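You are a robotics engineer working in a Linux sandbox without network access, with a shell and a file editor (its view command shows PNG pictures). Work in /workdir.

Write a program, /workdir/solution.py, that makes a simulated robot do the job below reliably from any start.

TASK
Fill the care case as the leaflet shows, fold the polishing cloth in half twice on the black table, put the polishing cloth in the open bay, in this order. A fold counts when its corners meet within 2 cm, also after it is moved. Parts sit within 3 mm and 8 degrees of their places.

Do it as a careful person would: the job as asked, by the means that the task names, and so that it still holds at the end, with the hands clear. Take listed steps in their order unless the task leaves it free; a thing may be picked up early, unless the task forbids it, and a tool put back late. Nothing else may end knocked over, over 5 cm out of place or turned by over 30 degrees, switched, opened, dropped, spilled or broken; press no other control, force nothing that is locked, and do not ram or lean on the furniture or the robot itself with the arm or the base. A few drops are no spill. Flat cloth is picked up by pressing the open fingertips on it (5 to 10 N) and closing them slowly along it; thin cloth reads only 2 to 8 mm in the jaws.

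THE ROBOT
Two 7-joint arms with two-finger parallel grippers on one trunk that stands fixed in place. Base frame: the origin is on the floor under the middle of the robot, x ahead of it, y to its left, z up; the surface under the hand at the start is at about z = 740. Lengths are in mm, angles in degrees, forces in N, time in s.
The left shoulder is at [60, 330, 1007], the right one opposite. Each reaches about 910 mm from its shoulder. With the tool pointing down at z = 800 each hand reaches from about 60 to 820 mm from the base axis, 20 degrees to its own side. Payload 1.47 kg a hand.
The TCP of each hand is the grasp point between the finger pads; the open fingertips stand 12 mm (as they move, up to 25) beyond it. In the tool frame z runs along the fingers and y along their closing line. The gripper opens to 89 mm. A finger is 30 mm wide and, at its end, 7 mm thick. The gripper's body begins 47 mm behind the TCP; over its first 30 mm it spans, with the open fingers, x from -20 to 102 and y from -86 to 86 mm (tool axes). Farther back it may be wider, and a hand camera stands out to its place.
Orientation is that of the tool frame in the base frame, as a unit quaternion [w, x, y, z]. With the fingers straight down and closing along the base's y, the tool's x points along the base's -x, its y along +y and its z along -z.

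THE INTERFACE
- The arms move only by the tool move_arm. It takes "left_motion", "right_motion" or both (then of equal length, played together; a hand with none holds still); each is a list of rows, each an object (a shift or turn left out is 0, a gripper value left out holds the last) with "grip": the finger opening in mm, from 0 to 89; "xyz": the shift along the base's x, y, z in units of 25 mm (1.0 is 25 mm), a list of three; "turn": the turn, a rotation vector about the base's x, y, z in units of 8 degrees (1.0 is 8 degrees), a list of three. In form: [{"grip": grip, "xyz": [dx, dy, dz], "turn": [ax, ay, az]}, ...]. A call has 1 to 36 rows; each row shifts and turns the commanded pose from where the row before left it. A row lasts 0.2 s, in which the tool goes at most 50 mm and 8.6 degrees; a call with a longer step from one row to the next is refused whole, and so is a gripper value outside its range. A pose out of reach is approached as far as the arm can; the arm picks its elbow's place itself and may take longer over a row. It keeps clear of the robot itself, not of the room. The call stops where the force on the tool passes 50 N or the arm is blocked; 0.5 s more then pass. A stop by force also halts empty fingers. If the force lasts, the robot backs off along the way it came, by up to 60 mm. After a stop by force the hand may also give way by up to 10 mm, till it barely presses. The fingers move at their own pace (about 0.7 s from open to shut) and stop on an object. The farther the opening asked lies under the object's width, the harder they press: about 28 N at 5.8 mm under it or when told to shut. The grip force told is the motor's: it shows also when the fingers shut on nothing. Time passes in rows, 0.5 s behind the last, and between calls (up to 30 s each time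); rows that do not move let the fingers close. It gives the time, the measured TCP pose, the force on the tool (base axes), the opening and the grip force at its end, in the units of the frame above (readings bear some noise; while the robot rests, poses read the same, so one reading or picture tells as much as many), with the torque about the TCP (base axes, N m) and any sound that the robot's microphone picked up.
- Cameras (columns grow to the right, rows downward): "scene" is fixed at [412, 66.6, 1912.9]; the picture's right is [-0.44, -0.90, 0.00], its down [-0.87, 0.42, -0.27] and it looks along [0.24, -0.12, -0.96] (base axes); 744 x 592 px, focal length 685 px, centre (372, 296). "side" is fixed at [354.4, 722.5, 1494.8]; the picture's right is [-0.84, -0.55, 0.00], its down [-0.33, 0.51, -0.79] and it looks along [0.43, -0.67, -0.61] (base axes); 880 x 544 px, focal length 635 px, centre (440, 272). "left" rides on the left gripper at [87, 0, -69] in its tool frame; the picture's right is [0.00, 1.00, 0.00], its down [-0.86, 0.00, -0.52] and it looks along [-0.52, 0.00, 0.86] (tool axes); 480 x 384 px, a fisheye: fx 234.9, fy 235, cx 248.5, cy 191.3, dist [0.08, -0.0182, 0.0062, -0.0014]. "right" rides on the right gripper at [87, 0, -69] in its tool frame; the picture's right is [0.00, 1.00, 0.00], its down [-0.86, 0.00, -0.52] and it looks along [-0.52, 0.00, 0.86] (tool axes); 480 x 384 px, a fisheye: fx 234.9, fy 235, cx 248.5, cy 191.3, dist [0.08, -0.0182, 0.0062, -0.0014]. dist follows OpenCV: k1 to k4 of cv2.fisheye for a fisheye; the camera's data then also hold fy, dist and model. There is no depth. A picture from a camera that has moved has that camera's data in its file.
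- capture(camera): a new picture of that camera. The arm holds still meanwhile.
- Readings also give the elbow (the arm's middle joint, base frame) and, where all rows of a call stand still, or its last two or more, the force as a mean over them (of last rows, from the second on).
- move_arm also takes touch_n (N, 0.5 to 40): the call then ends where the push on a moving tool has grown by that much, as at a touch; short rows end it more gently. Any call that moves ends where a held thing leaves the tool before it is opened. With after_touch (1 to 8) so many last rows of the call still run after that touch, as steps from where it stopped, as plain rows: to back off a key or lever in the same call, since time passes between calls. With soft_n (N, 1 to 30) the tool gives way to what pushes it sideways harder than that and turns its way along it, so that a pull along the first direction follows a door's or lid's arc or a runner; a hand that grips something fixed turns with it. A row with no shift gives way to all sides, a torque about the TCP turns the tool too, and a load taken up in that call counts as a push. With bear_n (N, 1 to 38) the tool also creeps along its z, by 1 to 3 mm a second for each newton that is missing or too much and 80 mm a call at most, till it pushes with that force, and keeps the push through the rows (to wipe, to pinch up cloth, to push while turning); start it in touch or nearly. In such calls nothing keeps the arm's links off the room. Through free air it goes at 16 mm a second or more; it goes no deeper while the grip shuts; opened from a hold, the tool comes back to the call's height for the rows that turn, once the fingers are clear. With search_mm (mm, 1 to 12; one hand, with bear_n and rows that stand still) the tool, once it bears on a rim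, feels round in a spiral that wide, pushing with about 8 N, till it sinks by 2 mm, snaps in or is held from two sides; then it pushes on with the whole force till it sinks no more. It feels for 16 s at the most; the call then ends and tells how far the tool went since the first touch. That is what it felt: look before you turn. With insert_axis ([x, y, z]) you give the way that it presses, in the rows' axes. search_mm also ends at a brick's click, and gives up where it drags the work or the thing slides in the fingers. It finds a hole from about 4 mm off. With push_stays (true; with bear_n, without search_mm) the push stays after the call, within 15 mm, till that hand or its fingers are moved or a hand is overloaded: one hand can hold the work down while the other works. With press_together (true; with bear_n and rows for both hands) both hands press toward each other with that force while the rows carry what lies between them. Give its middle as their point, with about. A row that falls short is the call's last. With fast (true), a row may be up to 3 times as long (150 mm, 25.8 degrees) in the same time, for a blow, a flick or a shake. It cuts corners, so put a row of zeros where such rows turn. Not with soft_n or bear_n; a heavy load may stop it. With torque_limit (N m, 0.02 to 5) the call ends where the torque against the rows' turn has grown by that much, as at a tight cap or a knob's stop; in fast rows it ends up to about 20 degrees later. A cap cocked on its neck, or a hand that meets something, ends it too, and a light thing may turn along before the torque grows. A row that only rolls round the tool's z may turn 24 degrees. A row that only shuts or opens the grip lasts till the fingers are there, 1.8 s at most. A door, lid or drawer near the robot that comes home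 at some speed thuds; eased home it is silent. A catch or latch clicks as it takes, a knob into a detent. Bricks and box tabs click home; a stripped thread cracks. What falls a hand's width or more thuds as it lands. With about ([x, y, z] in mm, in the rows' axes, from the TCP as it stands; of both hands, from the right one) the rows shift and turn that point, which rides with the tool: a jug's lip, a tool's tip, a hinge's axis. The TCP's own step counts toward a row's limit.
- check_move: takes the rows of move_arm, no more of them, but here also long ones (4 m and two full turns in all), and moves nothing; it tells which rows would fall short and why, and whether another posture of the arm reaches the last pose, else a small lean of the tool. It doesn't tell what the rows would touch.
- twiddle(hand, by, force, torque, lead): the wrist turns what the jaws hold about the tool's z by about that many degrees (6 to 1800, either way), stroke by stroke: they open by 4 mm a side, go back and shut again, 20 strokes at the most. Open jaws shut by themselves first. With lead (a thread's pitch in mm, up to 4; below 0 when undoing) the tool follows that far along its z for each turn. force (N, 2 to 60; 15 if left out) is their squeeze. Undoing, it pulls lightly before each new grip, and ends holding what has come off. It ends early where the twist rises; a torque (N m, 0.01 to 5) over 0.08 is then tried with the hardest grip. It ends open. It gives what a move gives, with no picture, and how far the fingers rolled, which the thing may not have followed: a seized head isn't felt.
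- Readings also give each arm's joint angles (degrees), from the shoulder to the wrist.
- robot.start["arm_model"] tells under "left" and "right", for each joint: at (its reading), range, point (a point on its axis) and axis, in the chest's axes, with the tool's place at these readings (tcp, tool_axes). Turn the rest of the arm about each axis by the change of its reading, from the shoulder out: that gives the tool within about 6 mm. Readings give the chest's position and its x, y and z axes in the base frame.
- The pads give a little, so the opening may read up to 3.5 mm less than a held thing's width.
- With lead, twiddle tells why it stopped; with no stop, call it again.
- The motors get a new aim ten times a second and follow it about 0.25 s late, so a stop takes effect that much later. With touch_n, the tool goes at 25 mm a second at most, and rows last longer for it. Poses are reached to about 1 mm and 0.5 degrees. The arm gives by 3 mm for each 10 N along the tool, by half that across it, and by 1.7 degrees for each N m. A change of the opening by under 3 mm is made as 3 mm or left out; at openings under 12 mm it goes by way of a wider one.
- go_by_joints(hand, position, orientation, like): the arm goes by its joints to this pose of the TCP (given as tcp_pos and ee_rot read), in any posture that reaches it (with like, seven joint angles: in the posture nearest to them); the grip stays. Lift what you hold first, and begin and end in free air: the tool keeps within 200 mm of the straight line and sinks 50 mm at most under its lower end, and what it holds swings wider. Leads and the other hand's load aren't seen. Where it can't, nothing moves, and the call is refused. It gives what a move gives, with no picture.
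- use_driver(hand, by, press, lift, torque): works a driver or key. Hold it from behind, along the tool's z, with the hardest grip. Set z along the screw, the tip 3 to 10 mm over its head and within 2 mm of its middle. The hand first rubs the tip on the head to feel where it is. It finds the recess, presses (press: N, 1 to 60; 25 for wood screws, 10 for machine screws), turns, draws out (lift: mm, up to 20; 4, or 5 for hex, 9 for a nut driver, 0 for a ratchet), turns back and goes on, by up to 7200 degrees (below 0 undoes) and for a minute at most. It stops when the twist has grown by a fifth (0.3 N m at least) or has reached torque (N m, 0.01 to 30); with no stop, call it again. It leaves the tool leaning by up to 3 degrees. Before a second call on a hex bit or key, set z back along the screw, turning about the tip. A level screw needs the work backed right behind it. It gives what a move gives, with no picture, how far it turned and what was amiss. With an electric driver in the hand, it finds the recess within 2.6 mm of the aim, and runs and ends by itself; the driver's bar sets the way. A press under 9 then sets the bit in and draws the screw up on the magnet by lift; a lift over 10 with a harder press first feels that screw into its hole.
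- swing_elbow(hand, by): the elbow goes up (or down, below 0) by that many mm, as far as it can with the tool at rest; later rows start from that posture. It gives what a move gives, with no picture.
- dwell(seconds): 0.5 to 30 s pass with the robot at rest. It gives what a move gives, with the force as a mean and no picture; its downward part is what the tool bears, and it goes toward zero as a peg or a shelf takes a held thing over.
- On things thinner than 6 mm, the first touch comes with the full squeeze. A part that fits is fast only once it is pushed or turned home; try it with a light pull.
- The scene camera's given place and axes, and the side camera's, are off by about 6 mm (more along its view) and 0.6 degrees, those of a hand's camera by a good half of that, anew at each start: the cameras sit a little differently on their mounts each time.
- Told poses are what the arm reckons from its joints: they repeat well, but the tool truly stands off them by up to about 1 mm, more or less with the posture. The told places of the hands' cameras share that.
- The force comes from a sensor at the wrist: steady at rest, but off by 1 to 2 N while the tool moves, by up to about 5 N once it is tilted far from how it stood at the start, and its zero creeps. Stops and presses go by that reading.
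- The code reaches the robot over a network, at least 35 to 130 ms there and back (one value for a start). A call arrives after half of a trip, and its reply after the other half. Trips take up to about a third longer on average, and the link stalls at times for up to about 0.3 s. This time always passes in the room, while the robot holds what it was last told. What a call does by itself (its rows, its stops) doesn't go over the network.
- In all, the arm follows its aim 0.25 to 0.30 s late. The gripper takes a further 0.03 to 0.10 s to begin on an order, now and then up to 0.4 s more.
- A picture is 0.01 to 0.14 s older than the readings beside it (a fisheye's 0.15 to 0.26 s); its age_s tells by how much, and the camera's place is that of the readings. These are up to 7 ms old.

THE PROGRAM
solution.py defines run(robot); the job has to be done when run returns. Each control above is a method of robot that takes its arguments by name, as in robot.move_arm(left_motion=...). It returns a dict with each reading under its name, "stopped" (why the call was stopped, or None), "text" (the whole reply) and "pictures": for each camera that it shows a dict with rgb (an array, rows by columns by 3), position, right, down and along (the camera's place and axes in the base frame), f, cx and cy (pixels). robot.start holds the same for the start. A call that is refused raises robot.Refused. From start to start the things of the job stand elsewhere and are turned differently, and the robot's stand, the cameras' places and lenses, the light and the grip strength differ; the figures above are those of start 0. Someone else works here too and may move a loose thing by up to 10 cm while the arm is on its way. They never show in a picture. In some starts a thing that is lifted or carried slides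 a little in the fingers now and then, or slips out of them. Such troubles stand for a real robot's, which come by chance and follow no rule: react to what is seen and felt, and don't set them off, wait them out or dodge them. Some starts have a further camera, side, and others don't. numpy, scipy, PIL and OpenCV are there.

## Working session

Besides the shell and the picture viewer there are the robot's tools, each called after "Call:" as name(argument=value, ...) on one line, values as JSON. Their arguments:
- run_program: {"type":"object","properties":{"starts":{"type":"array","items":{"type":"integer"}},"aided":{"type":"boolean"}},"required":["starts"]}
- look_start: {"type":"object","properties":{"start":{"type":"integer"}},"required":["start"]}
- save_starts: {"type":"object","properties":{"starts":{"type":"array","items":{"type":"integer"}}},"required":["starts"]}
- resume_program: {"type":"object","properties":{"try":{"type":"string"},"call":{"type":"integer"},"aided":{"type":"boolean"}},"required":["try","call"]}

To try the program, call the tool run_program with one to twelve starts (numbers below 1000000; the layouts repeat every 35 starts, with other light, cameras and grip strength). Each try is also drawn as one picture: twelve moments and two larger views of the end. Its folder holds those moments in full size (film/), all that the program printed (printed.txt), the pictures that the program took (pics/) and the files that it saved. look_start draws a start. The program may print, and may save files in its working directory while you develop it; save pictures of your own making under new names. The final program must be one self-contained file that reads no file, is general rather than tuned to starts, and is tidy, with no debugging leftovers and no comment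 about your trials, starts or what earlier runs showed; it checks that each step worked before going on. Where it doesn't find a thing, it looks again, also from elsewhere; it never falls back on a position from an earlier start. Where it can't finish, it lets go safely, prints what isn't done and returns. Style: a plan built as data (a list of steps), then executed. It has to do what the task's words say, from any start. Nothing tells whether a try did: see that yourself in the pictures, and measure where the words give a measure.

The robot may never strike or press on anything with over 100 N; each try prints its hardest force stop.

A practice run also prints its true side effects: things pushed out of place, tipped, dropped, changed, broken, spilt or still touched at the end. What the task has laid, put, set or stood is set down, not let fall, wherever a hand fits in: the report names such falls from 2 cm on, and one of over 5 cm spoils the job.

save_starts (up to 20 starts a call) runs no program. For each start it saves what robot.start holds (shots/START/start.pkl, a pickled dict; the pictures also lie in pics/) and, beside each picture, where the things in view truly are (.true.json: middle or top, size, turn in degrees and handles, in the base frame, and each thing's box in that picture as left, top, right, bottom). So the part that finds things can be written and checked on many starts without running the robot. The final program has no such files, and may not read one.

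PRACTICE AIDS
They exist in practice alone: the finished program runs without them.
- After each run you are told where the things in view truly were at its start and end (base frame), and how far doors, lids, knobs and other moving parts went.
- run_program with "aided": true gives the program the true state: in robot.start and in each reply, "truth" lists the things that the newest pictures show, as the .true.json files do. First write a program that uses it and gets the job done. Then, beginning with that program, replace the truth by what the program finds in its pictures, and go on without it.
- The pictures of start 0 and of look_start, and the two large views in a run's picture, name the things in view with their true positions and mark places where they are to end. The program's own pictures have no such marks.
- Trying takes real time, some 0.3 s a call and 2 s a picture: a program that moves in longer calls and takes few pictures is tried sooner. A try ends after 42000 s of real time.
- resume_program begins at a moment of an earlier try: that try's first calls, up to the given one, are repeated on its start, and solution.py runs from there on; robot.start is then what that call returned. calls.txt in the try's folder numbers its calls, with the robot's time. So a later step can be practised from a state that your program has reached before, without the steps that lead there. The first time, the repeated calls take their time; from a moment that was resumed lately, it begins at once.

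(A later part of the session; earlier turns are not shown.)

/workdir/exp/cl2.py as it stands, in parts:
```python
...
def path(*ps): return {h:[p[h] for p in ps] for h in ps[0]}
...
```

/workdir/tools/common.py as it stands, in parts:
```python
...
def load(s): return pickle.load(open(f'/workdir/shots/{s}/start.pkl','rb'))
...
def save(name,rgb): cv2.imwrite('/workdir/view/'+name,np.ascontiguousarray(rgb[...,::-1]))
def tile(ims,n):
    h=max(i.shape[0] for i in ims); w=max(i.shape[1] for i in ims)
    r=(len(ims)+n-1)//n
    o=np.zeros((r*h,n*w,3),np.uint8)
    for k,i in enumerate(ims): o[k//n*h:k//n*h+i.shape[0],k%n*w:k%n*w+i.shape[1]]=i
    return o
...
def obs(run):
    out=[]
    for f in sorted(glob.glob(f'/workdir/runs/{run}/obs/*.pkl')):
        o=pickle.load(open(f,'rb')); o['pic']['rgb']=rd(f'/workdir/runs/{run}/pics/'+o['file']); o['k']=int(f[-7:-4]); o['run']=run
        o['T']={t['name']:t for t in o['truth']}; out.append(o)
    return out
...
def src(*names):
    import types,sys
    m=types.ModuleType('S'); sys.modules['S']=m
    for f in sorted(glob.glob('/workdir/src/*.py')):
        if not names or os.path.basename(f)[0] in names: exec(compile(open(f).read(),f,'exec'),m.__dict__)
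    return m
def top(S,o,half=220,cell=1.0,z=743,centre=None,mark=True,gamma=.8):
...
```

```bash
cd /workdir && for s in 5 13 16 12; do echo "== $s"; grep -h -B3 "TROUBLE the fingers" runs/015_start$s/log.txt | grep -v "^--" | sed 's/J\[[^]]*\]//; s/\[\[.*//' | cut -c1-150 | head -8; done; echo GOOD; grep -h -B3 "^PINCH" runs/015_start12/log.txt | grep -v "^--" | sed 's/J\[[^]]*\]//; s/\[\[.*//' | cut -c1-150 | head -32
```

```text
== 5
  [256.6 r1647] _play l [556.3,201.3,769.3] y41 l0 F[0.1,0.4,0.9] g36.3   
  [260.8 r1693] _play l [558.8,200.0,767.4] y41 l0 F[-0.2,-0.4,7.3] g0.0   
  [262.2 r1702] _play l [556.6,201.2,783.3] y41 l0 F[0.2,0.4,0.4] g0.0   
TROUBLE the fingers closed without the cloth
  [384.7 r2411] _play l [643.7,-7.4,768.5] y-42 l0 F[-0.3,0.0,0.8] g35.9   
  [393.3 r2472] _play l [645.1,-7.3,765.8] y-42 l0 F[-1.5,1.5,7.5] g0.0   
  [394.7 r2478] _play l [643.0,-7.3,783.1] y-42 l0 F[-0.2,-0.2,0.1] g0.0   
TROUBLE the fingers closed without the cloth
== 13
  [131.0 r801] _play l [467.4,80.1,768.5] y7 l0 F[-0.1,0.1,0.2] g35.6   
  [134.4 r832] _play l [469.1,79.5,766.1] y7 l0 F[-0.7,0.3,6.3] g0.0   
  [135.9 r842] _play l [467.3,80.3,784.0] y7 l0 F[-0.3,0.2,0.1] g0.0   
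TROUBLE the fingers closed without the cloth
  [313.2 r1862] _play l [460.9,192.8,768.4] y-47 l0 F[-0.1,0.4,0.4] g36.0   
  [317.3 r1896] _play l [462.2,192.2,766.5] y-47 l1 F[-0.8,0.2,6.4] g1.3   
  [318.8 r1909] _play l [460.4,193.0,784.5] y-47 l0 F[0.0,0.1,0.1] g0.7   
TROUBLE the fingers closed without the cloth
== 16
  [94.0 r432] _play r [505.1,-26.0,771.7] y-31 l0 F[-0.5,0.4,0.0] g36.1   
  [98.0 r492] _play r [506.1,-25.8,766.0] y-31 l0 F[-1.1,-0.8,6.9] g0.0   
  [99.4 r512] _play r [504.1,-26.6,783.3] y-32 l0 F[-0.1,0.5,-0.7] g0.0   
TROUBLE the fingers closed without the cloth
  [271.6 r1809] _play l [424.2,175.3,767.4] y44 l1 F[0.4,-0.1,0.1] g36.1   
  [275.9 r1853] _play l [425.1,175.0,765.9] y44 l0 F[-1.2,0.1,6.0] g0.0   
  [277.3 r1863] _play l [423.7,174.3,784.2] y44 l1 F[0.2,0.0,-0.1] g0.0   
TROUBLE the fingers closed without the cloth
== 12
  [131.1 r712] _play l [557.1,91.4,768.2] y35 l0 F[0.2,-0.1,-0.4] g36.0   
  [135.2 r744] _play l [559.6,90.2,766.1] y35 l0 F[-0.8,-0.4,7.4] g0.0   
  [136.6 r754] _play l [557.3,91.4,782.8] y35 l0 F[0.0,-0.1,-0.5] g0.0   
TROUBLE the fingers closed without the cloth
GOOD
  [77.5 r226] _play l [566.9,55.2,769.3] y96 l0 F[0.2,-0.1,0.1] g35.6   
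  [81.5 r273] _play l [568.8,54.3,767.1] y96 l1 F[1.0,-0.1,6.7] g5.2   
  [83.0 r293] _play l [566.2,55.1,782.2] y96 l0 F[0.5,0.5,-0.3] g3.6   
PINCH [(3.6, 96, 0)]
  [92.9 r424] _play r [501.2,-20.9,770.6] y-31 l3 F[-0.3,0.1,1.5] g36.0   
  [96.8 r478] _play r [502.0,-21.5,767.9] y-31 l3 F[-0.5,-1.2,7.4] g2.8   
  [98.2 r496] _play r [500.4,-22.5,785.0] y-31 l3 F[-0.2,-0.2,0.0] g2.8   
PINCH [(2.8, -31, 3)]
  [155.5 r811] _play l [565.8,86.0,768.7] y30 l0 F[0.3,-0.1,-0.8] g36.0   
  [158.9 r838] _play l [567.6,84.5,766.4] y30 l0 F[0.3,-0.2,7.0] g2.0   
  [160.4 r851] _play l [565.8,85.5,782.0] y30 l0 F[0.4,-0.1,-0.7] g2.0   
PINCH [(2.0, 30, 0)]
  [168.2 r958] _play r [559.1,-68.9,769.1] y-35 l0 F[-0.3,-0.1,0.3] g36.0   
  [172.3 r1011] _play r [562.1,-67.6,767.3] y-35 l0 F[-0.2,0.9,6.9] g2.0   
  [173.7 r1026] _play r [559.5,-69.4,781.9] y-35 l0 F[-0.3,-0.1,0.0] g2.0   
PINCH [(2.0, -36, 0)]
  [206.4 r1204] _play l [415.6,136.3,769.7] y-46 l0 F[0.4,0.0,0.1] g36.4   
  [210.7 r1229] _play l [416.4,135.6,766.3] y-46 l0 F[-0.3,0.5,8.1] g2.4   
  [212.1 r1239] _play l [414.7,136.3,784.1] y-46 l0 F[0.2,-0.4,-0.6] g2.4   
PINCH [(2.4, -46, 0)]
  [219.1 r1291] _play r [422.0,-112.1,769.7] y51 l0 F[-0.4,-0.2,0.4] g35.6   
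  [223.2 r1335] _play r [423.0,-111.2,766.0] y50 l0 F[0.3,-0.2,6.2] g1.6   
  [224.6 r1355] _play r [421.6,-113.0,784.4] y50 l0 F[-0.3,0.4,0.0] g1.6   
PINCH [(1.6, 51, 0)]
  [299.9 r1749] _play l [581.9,163.4,769.6] y51 l0 F[0.2,-0.3,-0.4] g36.0   
  [303.5 r1781] _play l [583.5,162.5,766.3] y51 l0 F[0.9,-0.2,6.1] g1.6   
  [305.1 r1799] _play l [581.5,164.0,781.8] y51 l1 F[-0.1,0.2,-0.8] g1.6   
PINCH [(1.6, 51, 0)]
  [313.7 r1867] _play r [605.4,-89.1,769.5] y-41 l0 F[-0.4,-0.6,0.1] g35.6   
  [317.8 r1914] _play r [607.0,-87.9,766.1] y-41 l0 F[-1.3,-0.2,7.5] g2.0   
  [319.2 r1930] _play r [605.1,-88.8,782.5] y-41 l0 F[-0.4,-0.1,-0.1] g2.0   
PINCH [(2.0, -41, 0)]
```

```bash
cd /workdir && for s in 7 8; do head -8 runs/015_start$s/log.txt | sed 's/\[\[.*//; s/F\[[^]]*\]//g' | cut -c1-260; cat runs/015_start$s/calls.txt | cut -c1-150 | head -5; done; tail -32 runs/015_start0/log.txt | grep "^  \[" | sed 's/\[\[.*//; s/F\[[^]]*\]//g' | cut -c1-200 | head -8; grep -c go_by runs/015_*/calls.txt; python3 - <<'E'
import sys; sys.path.insert(0,'/workdir/tools')
from common import *
s=load(0)
for h in ('left','right'): print(h,s['arm_model'][h]['range'])
for n in range(40):
    s=load(n); print(n,np.round(s['left_joint angles']).astype(int).tolist(),np.round(s['right_joint angles']).astype(int).tolist(),np.round(s['left_tcp_pos']).astype(int).tolist())
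E
```

```text
VAR along edge
  [6.5 r15] _play l [330.1,568.3,980.0] y30 l0  g88.8 J[-30,-22,-10,136,-4,66,-8] r [328.3,-570.8,981.6] y330 l0  g88.8 J[-9,-25,-29,136,-13,67,-1]  
  pic 1 scene overlook
  [14.6 r36] _play r [538.9,-506.7,959.1] y476 l9  g88.8 J[-137,-90,62,112,87,111,175] right hand out of reach, approached as far as the arm can: row 29 (row 29: joint 7 at its end (1 is at the shoulder); short by 7.0 mm and 7.0 degrees) 
Traceback (most recent call last):
  File "solution.py", line 1215, in run
    try: experiment(B)
         ~~~~~~~~~~^^^
1 6.5 s move_arm
2 6.6 s capture
3 14.6 s move_arm
VAR along shallow
  [6.5 r15] _play l [329.2,571.4,978.7] y-330 l0  g88.7 J[10,-31,-44,135,-22,70,8] r [330.2,-570.5,979.9] y330 l0  g88.7 J[7,-30,-42,135,-21,69,7]  
  pic 1 scene overlook
  [9.8 r25] _play r [575.7,-205.5,946.4] y14 l15  g88.7 J[38,3,-24,122,2,40,-2]  
  pic 2 right look_from
  [13.7 r35] _play r [651.9,-196.7,928.1] y115 l0  g88.7 J[22,29,-12,85,7,67,-106]  
  pic 3 right look_from
  [17.5 r45] _play r [610.6,-182.6,904.3] y15 l0  g88.7 J[39,25,-28,98,13,60,-9]  
1 6.5 s move_arm
2 6.5 s capture
3 9.8 s move_arm
4 9.8 s capture
5 13.7 s move_arm
runs/015_start0/calls.txt:0
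runs/015_start1/calls.txt:2
runs/015_start12/calls.txt:0
runs/015_start13/calls.txt:1
runs/015_start16/calls.txt:1
runs/015_start17/calls.txt:1
runs/015_start20/calls.txt:1
runs/015_start4/calls.txt:0
runs/015_start5/calls.txt:0
runs/015_start6/calls.txt:1
runs/015_start7/calls.txt:0
runs/015_start8/calls.txt:0
left [[-175.0, 175.0], [-116.0, 118.0], [-175.0, 175.0], [-3.0, 181.0], [-175.0, 175.0], [-95.0, 178.0], [-175.0, 175.0]]
right [[-175.0, 175.0], [-116.0, 118.0], [-175.0, 175.0], [-3.0, 181.0], [-175.0, 175.0], [-95.0, 178.0], [-175.0, 175.0]]
0 [41, -9, -13, 119, -2, 70, -151] [84, -26, -50, 117, -20, 81, -139] [443, 135, 1013]
1 [75, -31, -61, 125, -28, 73, -154] [82, -25, -50, 122, -20, 75, -140] [467, 309, 992]
2 [59, -30, -22, 122, -11, 87, -140] [95, -34, -64, 122, -31, 77, -137] [354, 168, 1094]
3 [104, -33, -85, 107, -34, 78, -153] [36, -9, 4, 108, 1, 81, -140] [546, 316, 1001]
4 [51, -18, -13, 115, -4, 83, -141] [65, -40, -26, 121, -16, 96, -137] [378, 104, 1088]
5 [81, -49, -45, 126, -32, 93, -134] [30, -5, 0, 111, 0, 74, -150] [382, 259, 1064]
6 [40, -12, -13, 123, -3, 69, -152] [101, -30, -86, 108, -31, 76, -156] [436, 155, 1008]
7 [-53, -15, 8, 121, 2, 74, 134] [62, -22, -23, 120, -9, 80, -138] [350, 607, 1037]
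8 [99, -23, -73, 116, -23, 72, -146] [84, -26, -50, 118, -20, 79, -139] [492, 207, 1001]
9 [30, -21, -18, 130, -7, 70, -165] [53, -9, -24, 121, -4, 67, -150] [431, 271, 1008]
10 [-19, -18, -28, 118, -8, 78, 137] [85, -23, -50, 114, -18, 82, -140] [312, 641, 1055]
11 [40, -14, -2, 113, 0, 81, -142] [86, -49, -55, 126, -38, 88, -136] [383, 80, 1079]
12 [-35, 8, -3, 100, 0, 73, 142] [77, -38, -45, 126, -26, 84, -138] [469, 645, 1016]
13 [-52, -15, 8, 122, 2, 73, 135] [82, -25, -50, 122, -19, 76, -140] [353, 603, 1030]
14 [-22, 8, -13, 98, 2, 74, 144] [78, -37, -47, 128, -27, 81, -138] [485, 623, 1027]
15 [39, -17, -15, 122, -4, 75, -154] [85, -23, -50, 113, -18, 82, -140] [425, 182, 1040]
16 [73, -20, -49, 118, -16, 76, -150] [84, -25, -49, 114, -19, 83, -140] [458, 214, 1037]
17 [-6, -21, -42, 123, -15, 73, 137] [6, 9, 24, 94, -4, 78, -149] [286, 660, 1021]
18 [83, -38, -48, 123, -28, 85, -136] [30, -5, 0, 116, 0, 69, -150] [409, 216, 1051]
19 [-31, -15, -1, 116, 0, 79, 148] [73, -46, -40, 123, -27, 95, -139] [400, 543, 1068]
20 [69, -12, -38, 115, -8, 75, -146] [82, -26, -49, 121, -20, 78, -140] [443, 135, 1043]
21 [5, 6, 23, 103, -2, 72, -152] [76, -40, -42, 120, -25, 92, -139] [512, 103, 1012]
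22 [-36, 8, -3, 100, 0, 73, 140] [72, -20, -61, 117, -18, 74, -162] [459, 657, 1016]
23 [-40, -14, -3, 127, -1, 68, 137] [83, -23, -49, 118, -17, 78, -141] [349, 606, 998]
24 [71, -32, -51, 121, -25, 81, -152] [53, -10, -24, 121, -4, 68, -149] [448, 291, 1040]
25 [-58, -15, 7, 122, 2, 74, 128] [55, -11, -26, 115, -5, 75, -149] [314, 640, 1033]
26 [-22, 14, 38, 99, -9, 70, -162] [77, -16, -64, 118, -15, 70, -161] [583, 223, 988]
27 [71, -26, -51, 119, -20, 79, -152] [83, -24, -50, 122, -19, 74, -140] [457, 262, 1044]
28 [40, -13, -14, 118, -3, 75, -152] [116, -42, -88, 99, -42, 84, -146] [436, 155, 1043]
29 [41, -7, -12, 118, -2, 69, -150] [79, -33, -48, 126, -24, 78, -138] [447, 121, 1010]
30 [40, -11, -13, 125, -3, 66, -152] [110, -40, -86, 96, -40, 88, -153] [438, 150, 987]
31 [40, -14, -14, 117, -3, 77, -153] [102, -40, -60, 110, -34, 92, -132] [434, 160, 1054]
32 [-26, 8, -14, 98, 2, 75, 140] [78, -22, -58, 119, -20, 74, -152] [460, 656, 1028]
33 [38, -20, -14, 116, -5, 82, -155] [81, -31, -46, 118, -22, 85, -139] [418, 199, 1085]
34 [-37, 8, -3, 100, 0, 73, 139] [82, -30, -49, 122, -23, 80, -138] [453, 664, 1016]
35 [-26, 8, -14, 98, 2, 74, 140] [83, -24, -51, 125, -20, 72, -140] [462, 655, 1026]
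36 [36, -27, -16, 126, -7, 81, -158] [84, -26, -48, 115, -20, 84, -140] [395, 241, 1064]
37 [39, -16, -15, 121, -4, 75, -154] [106, -44, -71, 118, -41, 83, -132] [429, 176, 1040]
38 [-13, -19, -35, 113, -11, 83, 135] [47, -8, -18, 117, -3, 71, -150] [292, 657, 1084]
39 [61, -25, -23, 120, -10, 84, -138] [63, -33, -24, 121, -13, 90, -138] [365, 140, 1084]
```

```bash
cd /workdir && cat > /tmp/v.py <<'E'
import sys; sys.path.insert(0,'/workdir/tools')
from common import *
S=src('a')
ims=[]
for s in (4,6,12):
    O=[o for o in obs(f'015_start{s}') if o['cam']=='right'][-5:]
    for k,o in enumerate(O): ims.append(top(S,o,190 if k<3 else 120,1.0 if k<3 else .63,z=[743,745,745,748,756][k]))
save('a.png',tile(ims,5))
E
python3 /tmp/v.py; for s in 4 6 12; do echo == $s; sed -n '/^FLAT/,$p' runs/015_start$s/log.txt | grep -v "^  pic\|^SEEN" | sed -E 's/ y-?[0-9]+ l[0-9]+ F\[[^]]*\]//g; s/ J\[[^]]*\]//g; s/_play//; s/ r[0-9]+\]/]/; s/, /,/g; s/\.[0-9]([],])/\1/g' | cut -c1-170 | awk 'NR>2' | head -42; done; grep -h "^LAID\|^SMOOTH\|^FOLD1" runs/014_start8/log.txt runs/014_start6/log.txt | cut -c1-150
```

```text
== 4
  [270]  l [492,153,762] g73.2 r [504,-123,762] g72.8  [[349,167,743],[640,174,741],[651,-141,741],[362,-142,746]] 0.99
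  [284]  l [495,152,766] g6.9 r [506,-121,766] g5.6  [[390,173,742],[610,174,741],[621,-142,741],[403,-142,746]] 0.77
  [285]  l [492,153,782] g3.6 r [504,-123,782] g2.4  [[391,173,743],[606,172,741],[607,-144,741],[406,-142,746]] 0.72
PINCH [(3,-88,0),(2,92,0)]
  [287]  l [492,153,904] g3.6 r [504,-123,905] g2.4  [[493,176,780],[494,167,766],[511,-147,769],[507,-134,774]] 0.13
  [290]  l [328,158,906] g3.6 r [328,-119,906] g2.4  [[329,181,782],[329,173,768],[333,-142,769],[329,-129,774]] 0.12
  [294]  l [543,159,776] g3.6 r [543,-118,776] g2.8  [[444,183,744],[432,175,741],[439,-142,742],[441,-132,748]] 0.44
  [295] fold l [543,159,776] g25.6 r [543,-118,776] g25.6  [[438,180,747],[432,175,741],[439,-142,741],[441,-132,747]] 0.46
  [297]  l [598,158,844] g25.6 r [599,-119,844] g25.6  [[437,180,744],[432,175,741],[439,-142,741],[441,-132,747]] 0.48
  [299]  l [597,158,924] g25.6  [[437,180,744],[432,175,741],[439,-142,741],[441,-132,747]] 0.48
  [303]  l [329,570,980] g25.6  [[437,180,744],[432,175,741],[439,-142,741],[441,-132,747]] 0.48
  [304]  r [598,-119,904] g25.6  [[437,180,744],[432,175,741],[439,-142,741],[441,-132,747]] 0.48
  [307]  r [451,-21,1076] g88.8  [[437,180,744],[432,175,741],[439,-142,741],[441,-132,747]] 0.48
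HALVED False
  [310]  r [502,19,777] g88.8  [[437,180,744],[432,175,741],[439,-142,741],[441,-132,747]] 0.48
  [311]  r [502,20,756] g88.8  [[437,179,743],[432,175,741],[439,-142,741],[441,-132,747]] 0.48
  [317]  r [484,21,754] g89.2  [[320,-25,742],[324,-26,741],[633,-64,741],[624,-60,748]] 0.47
  [318]  r [482,20,823] g88.8  [[320,-24,742],[324,-26,741],[634,-64,741],[625,-60,748]] 0.48
  [320]  r [482,20,903] g88.8  [[320,-24,742],[324,-26,741],[634,-64,741],[625,-60,748]] 0.48
  [322]  r [422,-22,1074] g88.8  [[320,-24,742],[324,-26,741],[634,-64,741],[625,-60,748]] 0.48
TURNED False
  [328]  l [494,84,781] g77.6 r [476,-38,781] g77.6  [[320,-24,742],[324,-26,741],[634,-64,741],[625,-60,748]] 0.48
  [329]  l [495,84,761] g77.6 r [475,-38,761] g77.6  [[320,-24,742],[324,-26,741],[634,-64,741],[625,-60,748]] 0.48
  [339]  l [497,82,767] g6.4 r [478,-36,767] g12.5  [[351,-28,742],[353,-31,741],[610,-58,741],[599,-54,748]] 0.39
  [341]  l [494,84,781] g4.1 r [475,-38,783] g12.0  [[350,-27,742],[352,-29,741],[611,-56,741],[600,-52,747]] 0.4
PINCH [(4,82,0),(12,-98,3)]
  [343]  l [495,84,914] g4.1 r [475,-38,915] g12.0  [[470,-45,766],[471,-41,760],[489,-38,749],[489,-42,768]] 0.08
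  [346]  l [328,82,916] g4.1 r [328,-42,916] g12.0  [[322,-48,766],[322,-44,760],[338,-38,749],[339,-42,768]] 0.07
  [349]  l [544,82,776] g4.8 r [542,-43,776] g12.0  [[416,-50,743],[413,-47,742],[410,-36,741],[429,-44,741]] 0.23
  [350] fold l [544,82,775] g25.6 r [542,-43,776] g26.0  [[416,-49,743],[413,-47,742],[410,-36,741],[429,-43,741]] 0.24
  [352]  l [598,82,843] g25.6 r [598,-43,844] g26.0  [[416,-49,743],[413,-47,742],[410,-36,741],[429,-43,741]] 0.27
  [354]  l [598,82,924] g25.6  [[416,-49,743],[413,-47,742],[410,-36,741],[429,-43,741]] 0.27
  [357]  l [330,571,979] g25.6  [[416,-49,743],[413,-47,742],[410,-36,741],[429,-43,741]] 0.27
  [358]  r [598,-43,903] g26.0  [[416,-49,743],[413,-47,742],[410,-36,741],[429,-43,741]] 0.27
  [363]  r [450,-21,959] g88.8  [[416,-49,743],[413,-47,742],[410,-36,741],[429,-43,741]] 0.27
QUARTERED True
  [368]  r [513,8,778] g88.8  [[416,-49,743],[413,-47,742],[410,-36,741],[429,-43,741]] 0.27
  [370]  r [514,8,759] g86.4  [[416,-49,745],[414,-47,742],[410,-36,741],[429,-43,741]] 0.26
  [376]  r [517,10,768] g6.9  [[449,-43,754],[441,-45,742],[438,-35,741],[457,-42,741]] 0.18
  [377]  r [514,7,780] g6.4  [[443,-45,750],[436,-46,743],[433,-35,741],[453,-43,741]] 0.18
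PINCH [(6,-93,0)]
  [383]  r [516,-591,949] g6.4  [[555,-647,868],[548,-642,853],[559,-624,848],[559,-618,859]] 0.1
== 6
  [225]  l [506,148,761] g77.5 r [507,-111,761] g78.0  [[350,167,745],[349,-131,742],[666,-126,741],[660,159,751]] 1.0
  [236]  l [507,146,766] g4.8 r [509,-110,766] g4.8  [[385,168,745],[386,-131,742],[635,-130,741],[628,159,750]] 0.8
  [237]  l [505,148,783] g3.6 r [506,-111,781] g4.4  [[382,167,746],[381,-130,742],[631,-128,741],[624,159,751]] 0.8
PINCH [(3,-90,0),(4,90,0)]
  [239]  l [505,147,915] g3.6 r [506,-111,914] g4.4  [[499,169,764],[502,-129,761],[503,-127,763],[515,159,769]] 0.11
  [243]  l [304,149,916] g3.6 r [304,-109,916] g4.4  [[291,170,766],[300,-128,763],[302,-126,766],[317,160,771]] 0.11
  [247]  l [594,150,775] g3.6 r [595,-109,775] g4.8  [[469,169,752],[467,-128,743],[477,-131,742],[475,162,748]] 0.45
  [249] fold l [594,150,775] g25.7 r [595,-109,775] g25.7  [[469,169,752],[467,-128,743],[477,-131,742],[474,161,749]] 0.47
  [251]  l [650,149,843] g25.7 r [649,-109,844] g25.7  [[469,169,752],[467,-128,743],[477,-131,742],[474,161,749]] 0.47
  [252]  l [650,150,923] g25.7  [[469,169,752],[467,-128,743],[477,-131,742],[474,161,749]] 0.47
  [256]  l [330,569,980] g25.7  [[469,169,752],[467,-128,743],[477,-131,742],[474,161,749]] 0.47
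  [258]  r [649,-109,904] g25.7  [[469,169,752],[467,-128,743],[477,-131,742],[474,161,749]] 0.47
  [261]  r [501,-18,1075] g88.7  [[469,169,752],[467,-128,743],[477,-131,742],[474,161,749]] 0.47
HALVED False
  [264]  r [539,20,778] g88.7  [[469,169,752],[467,-128,743],[477,-131,742],[474,161,749]] 0.47
  [265]  r [539,20,757] g88.7  [[469,169,752],[467,-128,743],[477,-131,742],[474,161,749]] 0.47
  [271]  r [536,22,754] g88.7  [[384,-42,752],[678,-57,743],[682,-47,742],[392,-35,750]] 0.48
  [272]  r [535,20,823] g88.7  [[384,-42,753],[679,-57,743],[682,-47,742],[392,-34,750]] 0.48
  [273]  r [535,20,903] g88.7  [[384,-42,753],[679,-57,743],[682,-47,742],[392,-34,750]] 0.48
  [276]  r [471,-19,1074] g88.7  [[384,-42,753],[679,-57,743],[682,-47,742],[392,-34,750]] 0.48
TURNED False
  [281]  l [538,84,783] g72.1 r [530,-39,782] g72.8  [[384,-42,753],[679,-57,743],[682,-47,742],[392,-34,750]] 0.48
  [282]  l [538,84,762] g72.4 r [530,-39,762] g72.8  [[382,-42,752],[679,-49,742],[681,-41,742],[391,-35,749]] 0.47
  [292]  l [540,82,767] g7.7 r [530,-37,767] g3.6  [[411,-40,751],[647,-47,742],[665,-30,743],[415,-31,747]] 0.37
  [294]  l [538,84,783] g3.6 r [529,-40,781] g3.6  [[412,-42,752],[647,-42,742],[664,-24,742],[416,-33,748]] 0.37
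PINCH [(3,86,3),(3,-94,0)]
  [296]  l [538,84,906] g3.6 r [529,-39,904] g3.6  [[513,-58,762],[560,-39,767],[548,-7,746],[545,-45,765]] 0.08
  [300]  l [305,83,906] g3.6 r [304,-42,907] g3.6  [[290,-63,766],[333,-42,771],[334,-7,751],[318,-50,768]] 0.09
  [304]  l [595,83,778] g4.4 r [594,-41,776] g3.6  [[478,-61,750],[501,-49,741],[471,-18,741],[482,-54,747]] 0.23
  [306] fold l [596,82,779] g26.0 r [594,-41,777] g25.7  [[478,-58,749],[501,-48,741],[473,-16,741],[483,-53,747]] 0.24
  [308]  l [650,83,844] g26.0 r [649,-41,844] g25.7  [[504,-72,746],[502,-48,741],[474,-17,741],[493,-55,748]] 0.29
  [310]  l [650,83,924] g26.0  [[504,-72,746],[502,-48,741],[474,-17,741],[493,-55,748]] 0.29
  [313]  l [330,570,979] g26.0  [[504,-72,746],[502,-48,741],[474,-17,741],[493,-55,748]] 0.29
  [315]  r [650,-42,904] g25.7  [[504,-72,746],[502,-48,741],[474,-17,741],[493,-55,748]] 0.29
  [319]  r [500,-18,959] g88.7  [[504,-72,746],[502,-48,741],[474,-17,741],[493,-55,748]] 0.29
QUARTERED True
  [324]  r [589,3,779] g88.7  [[504,-72,746],[502,-48,741],[474,-17,741],[493,-55,748]] 0.29
  [326]  r [588,2,757] g88.7  [[508,-74,746],[506,-50,741],[478,-19,741],[496,-57,748]] 0.29
  [330]  r [591,5,770] g8.8  [[548,-62,768],[539,-43,741],[515,-22,741],[534,-52,749]] 0.19
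  [332]  r [588,3,779] g6.5  [[546,-67,763],[541,-44,741],[515,-24,741],[533,-55,749]] 0.19
PINCH [(6,-84,0)]
  [337]  r [390,-447,949] g6.0  [[360,-502,873],[404,-495,863],[405,-469,843],[398,-502,861]] 0.12
== 12
  [369]  l [550,166,763] g73.2 r [562,-112,762] g72.8  [[403,178,745],[699,187,741],[710,-128,741],[413,-135,741]] 1.0
  [375]  l [553,165,766] g3.6 r [563,-111,766] g2.8  [[438,182,744],[669,188,741],[681,-131,741],[449,-135,741]] 0.8
  [377]  l [550,166,781] g3.6 r [561,-112,781] g2.8  [[435,180,746],[666,188,741],[678,-129,741],[446,-134,741]] 0.8
PINCH [(3,-88,0),(2,92,0)]
  [379]  l [550,167,903] g3.6 r [561,-113,904] g2.8  [[547,185,759],[549,181,762],[575,-134,760],[557,-130,759]] 0.1
  [382]  l [380,160,906] g3.6 r [381,-120,906] g2.8  [[382,179,763],[383,175,766],[393,-141,763],[383,-137,762]] 0.1
  [385]  l [596,160,776] g3.6 r [596,-120,775] g2.8  [[478,178,749],[483,175,746],[486,-142,741],[478,-138,742]] 0.45
  [386] fold l [595,160,776] g25.6 r [596,-120,775] g25.6  [[478,178,749],[483,175,746],[486,-142,741],[478,-138,742]] 0.48
  [388]  l [651,159,844] g25.6 r [652,-119,844] g25.6  [[478,178,749],[483,175,746],[486,-142,741],[478,-138,742]] 0.5
  [390]  l [651,160,923] g25.6  [[478,178,749],[483,175,746],[486,-142,741],[478,-138,742]] 0.5
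  [394]  l [329,570,981] g25.6  [[478,178,749],[483,175,746],[486,-142,741],[478,-138,742]] 0.5
  [396]  r [651,-119,904] g25.6  [[478,178,749],[483,175,746],[486,-142,741],[478,-138,742]] 0.5
  [398]  r [503,-18,1076] g88.8  [[478,178,749],[483,175,746],[486,-142,741],[478,-138,742]] 0.5
HALVED True
  [401]  r [549,19,778] g88.8  [[478,178,749],[483,175,746],[486,-142,741],[478,-138,742]] 0.5
  [403]  r [549,19,757] g88.8  [[478,178,749],[483,175,746],[486,-142,741],[478,-138,742]] 0.5
  [408]  r [537,21,753] g89.2  [[373,-35,747],[377,-29,744],[685,-68,741],[679,-73,741]] 0.49
  [410]  r [536,19,822] g88.8  [[373,-35,747],[377,-29,745],[686,-68,741],[680,-73,741]] 0.49
  [411]  r [537,19,903] g88.8  [[373,-35,747],[377,-29,745],[686,-68,741],[680,-73,741]] 0.49
  [414]  r [474,-20,1074] g88.8  [[373,-35,747],[377,-29,745],[686,-68,741],[680,-73,741]] 0.49
TURNED True
  [419]  l [550,77,782] g77.5 r [528,-44,783] g78.0  [[373,-35,747],[377,-29,745],[686,-68,741],[680,-73,741]] 0.49
  [420]  l [549,78,761] g77.5 r [527,-44,762] g78.0  [[374,-34,747],[377,-29,745],[686,-67,741],[682,-71,742]] 0.49
  [431]  l [552,75,766] g3.6 r [529,-41,767] g8.0  [[410,-35,747],[412,-22,743],[663,-57,741],[655,-61,742]] 0.39
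  [432]  l [549,78,780] g3.6 r [527,-43,782] g4.0  [[405,-31,746],[409,-19,743],[661,-53,741],[652,-58,742]] 0.38
PINCH [(3,80,0),(4,-100,3)]
  [434]  l [549,77,913] g3.6 r [527,-43,915] g4.0  [[515,-60,766],[522,-44,763],[543,-28,747],[540,-41,766]] 0.09
  [437]  l [381,81,916] g3.6 r [380,-43,917] g4.0  [[369,-58,767],[373,-41,764],[394,-22,749],[394,-36,767]] 0.08
  [441]  l [597,81,776] g3.6 r [597,-43,778] g4.0  [[472,-58,743],[472,-43,741],[465,-23,741],[484,-36,741]] 0.23
  [442] fold l [597,82,776] g25.6 r [597,-43,779] g26.0  [[473,-60,743],[474,-45,742],[466,-24,741],[486,-37,741]] 0.24
  [445]  l [651,81,843] g25.6 r [651,-43,844] g26.0  [[475,-59,746],[475,-44,744],[467,-24,741],[486,-37,741]] 0.27
  [446]  l [651,81,924] g25.6  [[475,-59,746],[475,-44,744],[467,-24,741],[486,-37,741]] 0.27
  [450]  l [330,569,979] g25.6  [[475,-59,746],[475,-44,744],[467,-24,741],[486,-37,741]] 0.27
  [451]  r [650,-43,904] g26.0  [[475,-59,746],[475,-44,744],[467,-24,741],[486,-37,741]] 0.27
  [456]  r [502,-17,959] g88.4  [[475,-59,746],[475,-44,744],[467,-24,741],[486,-37,741]] 0.27
QUARTERED True
  [459]  r [577,3,777] g88.4  [[475,-59,746],[475,-44,744],[467,-24,741],[486,-37,741]] 0.27
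  [461]  r [577,4,757] g86.0  [[480,-61,744],[475,-44,744],[467,-24,741],[486,-37,741]] 0.27
  [466]  r [579,6,768] g11.2  [[523,-63,756],[512,-44,748],[500,-25,744],[518,-36,741]] 0.19
  [467]  r [577,3,780] g10.8  [[535,-74,741],[516,-52,744],[498,-31,745],[516,-41,741]] 0.19
PINCH [(10,85,0)]
  [472]  r [468,-376,948] g10.8  [[436,-451,886],[452,-436,864],[460,-427,845],[469,-433,860]] 0.1
LAID [[418, -45, 741], [430, 250, 741], [721, 252, 741], [677, -10, 741]] 0.95
SMOOTH [291, 303, 272, 262, 431, 361] [[449, -52, 741], [450, 239, 741], [753, 254, 741], [708, -14, 741]] 0.96
SMOOTH [291, 302, 273, 259, 433, 357] [[481, -50, 741], [482, 241, 741], [783, 260, 741], [737, -9, 741]] 0.96
FOLD1 [[9, 11, 1], [-22, 33, 1]] 761.0
LAID [[400, -164, 743], [389, 130, 741], [666, 135, 741], [647, -149, 741]] 0.89
SMOOTH [293, 282, 292, 267, 416, 386] [[419, -165, 743], [415, 128, 741], [697, 144, 741], [685, -148, 741]] 0.9
SMOOTH [292, 280, 288, 282, 417, 390] [[440, -153, 743], [444, 139, 741], [724, 152, 741], [721, -136, 741]] 0.89
FOLD1 [[6, 10, 1], [-1, 11, 3]] 751.0
```

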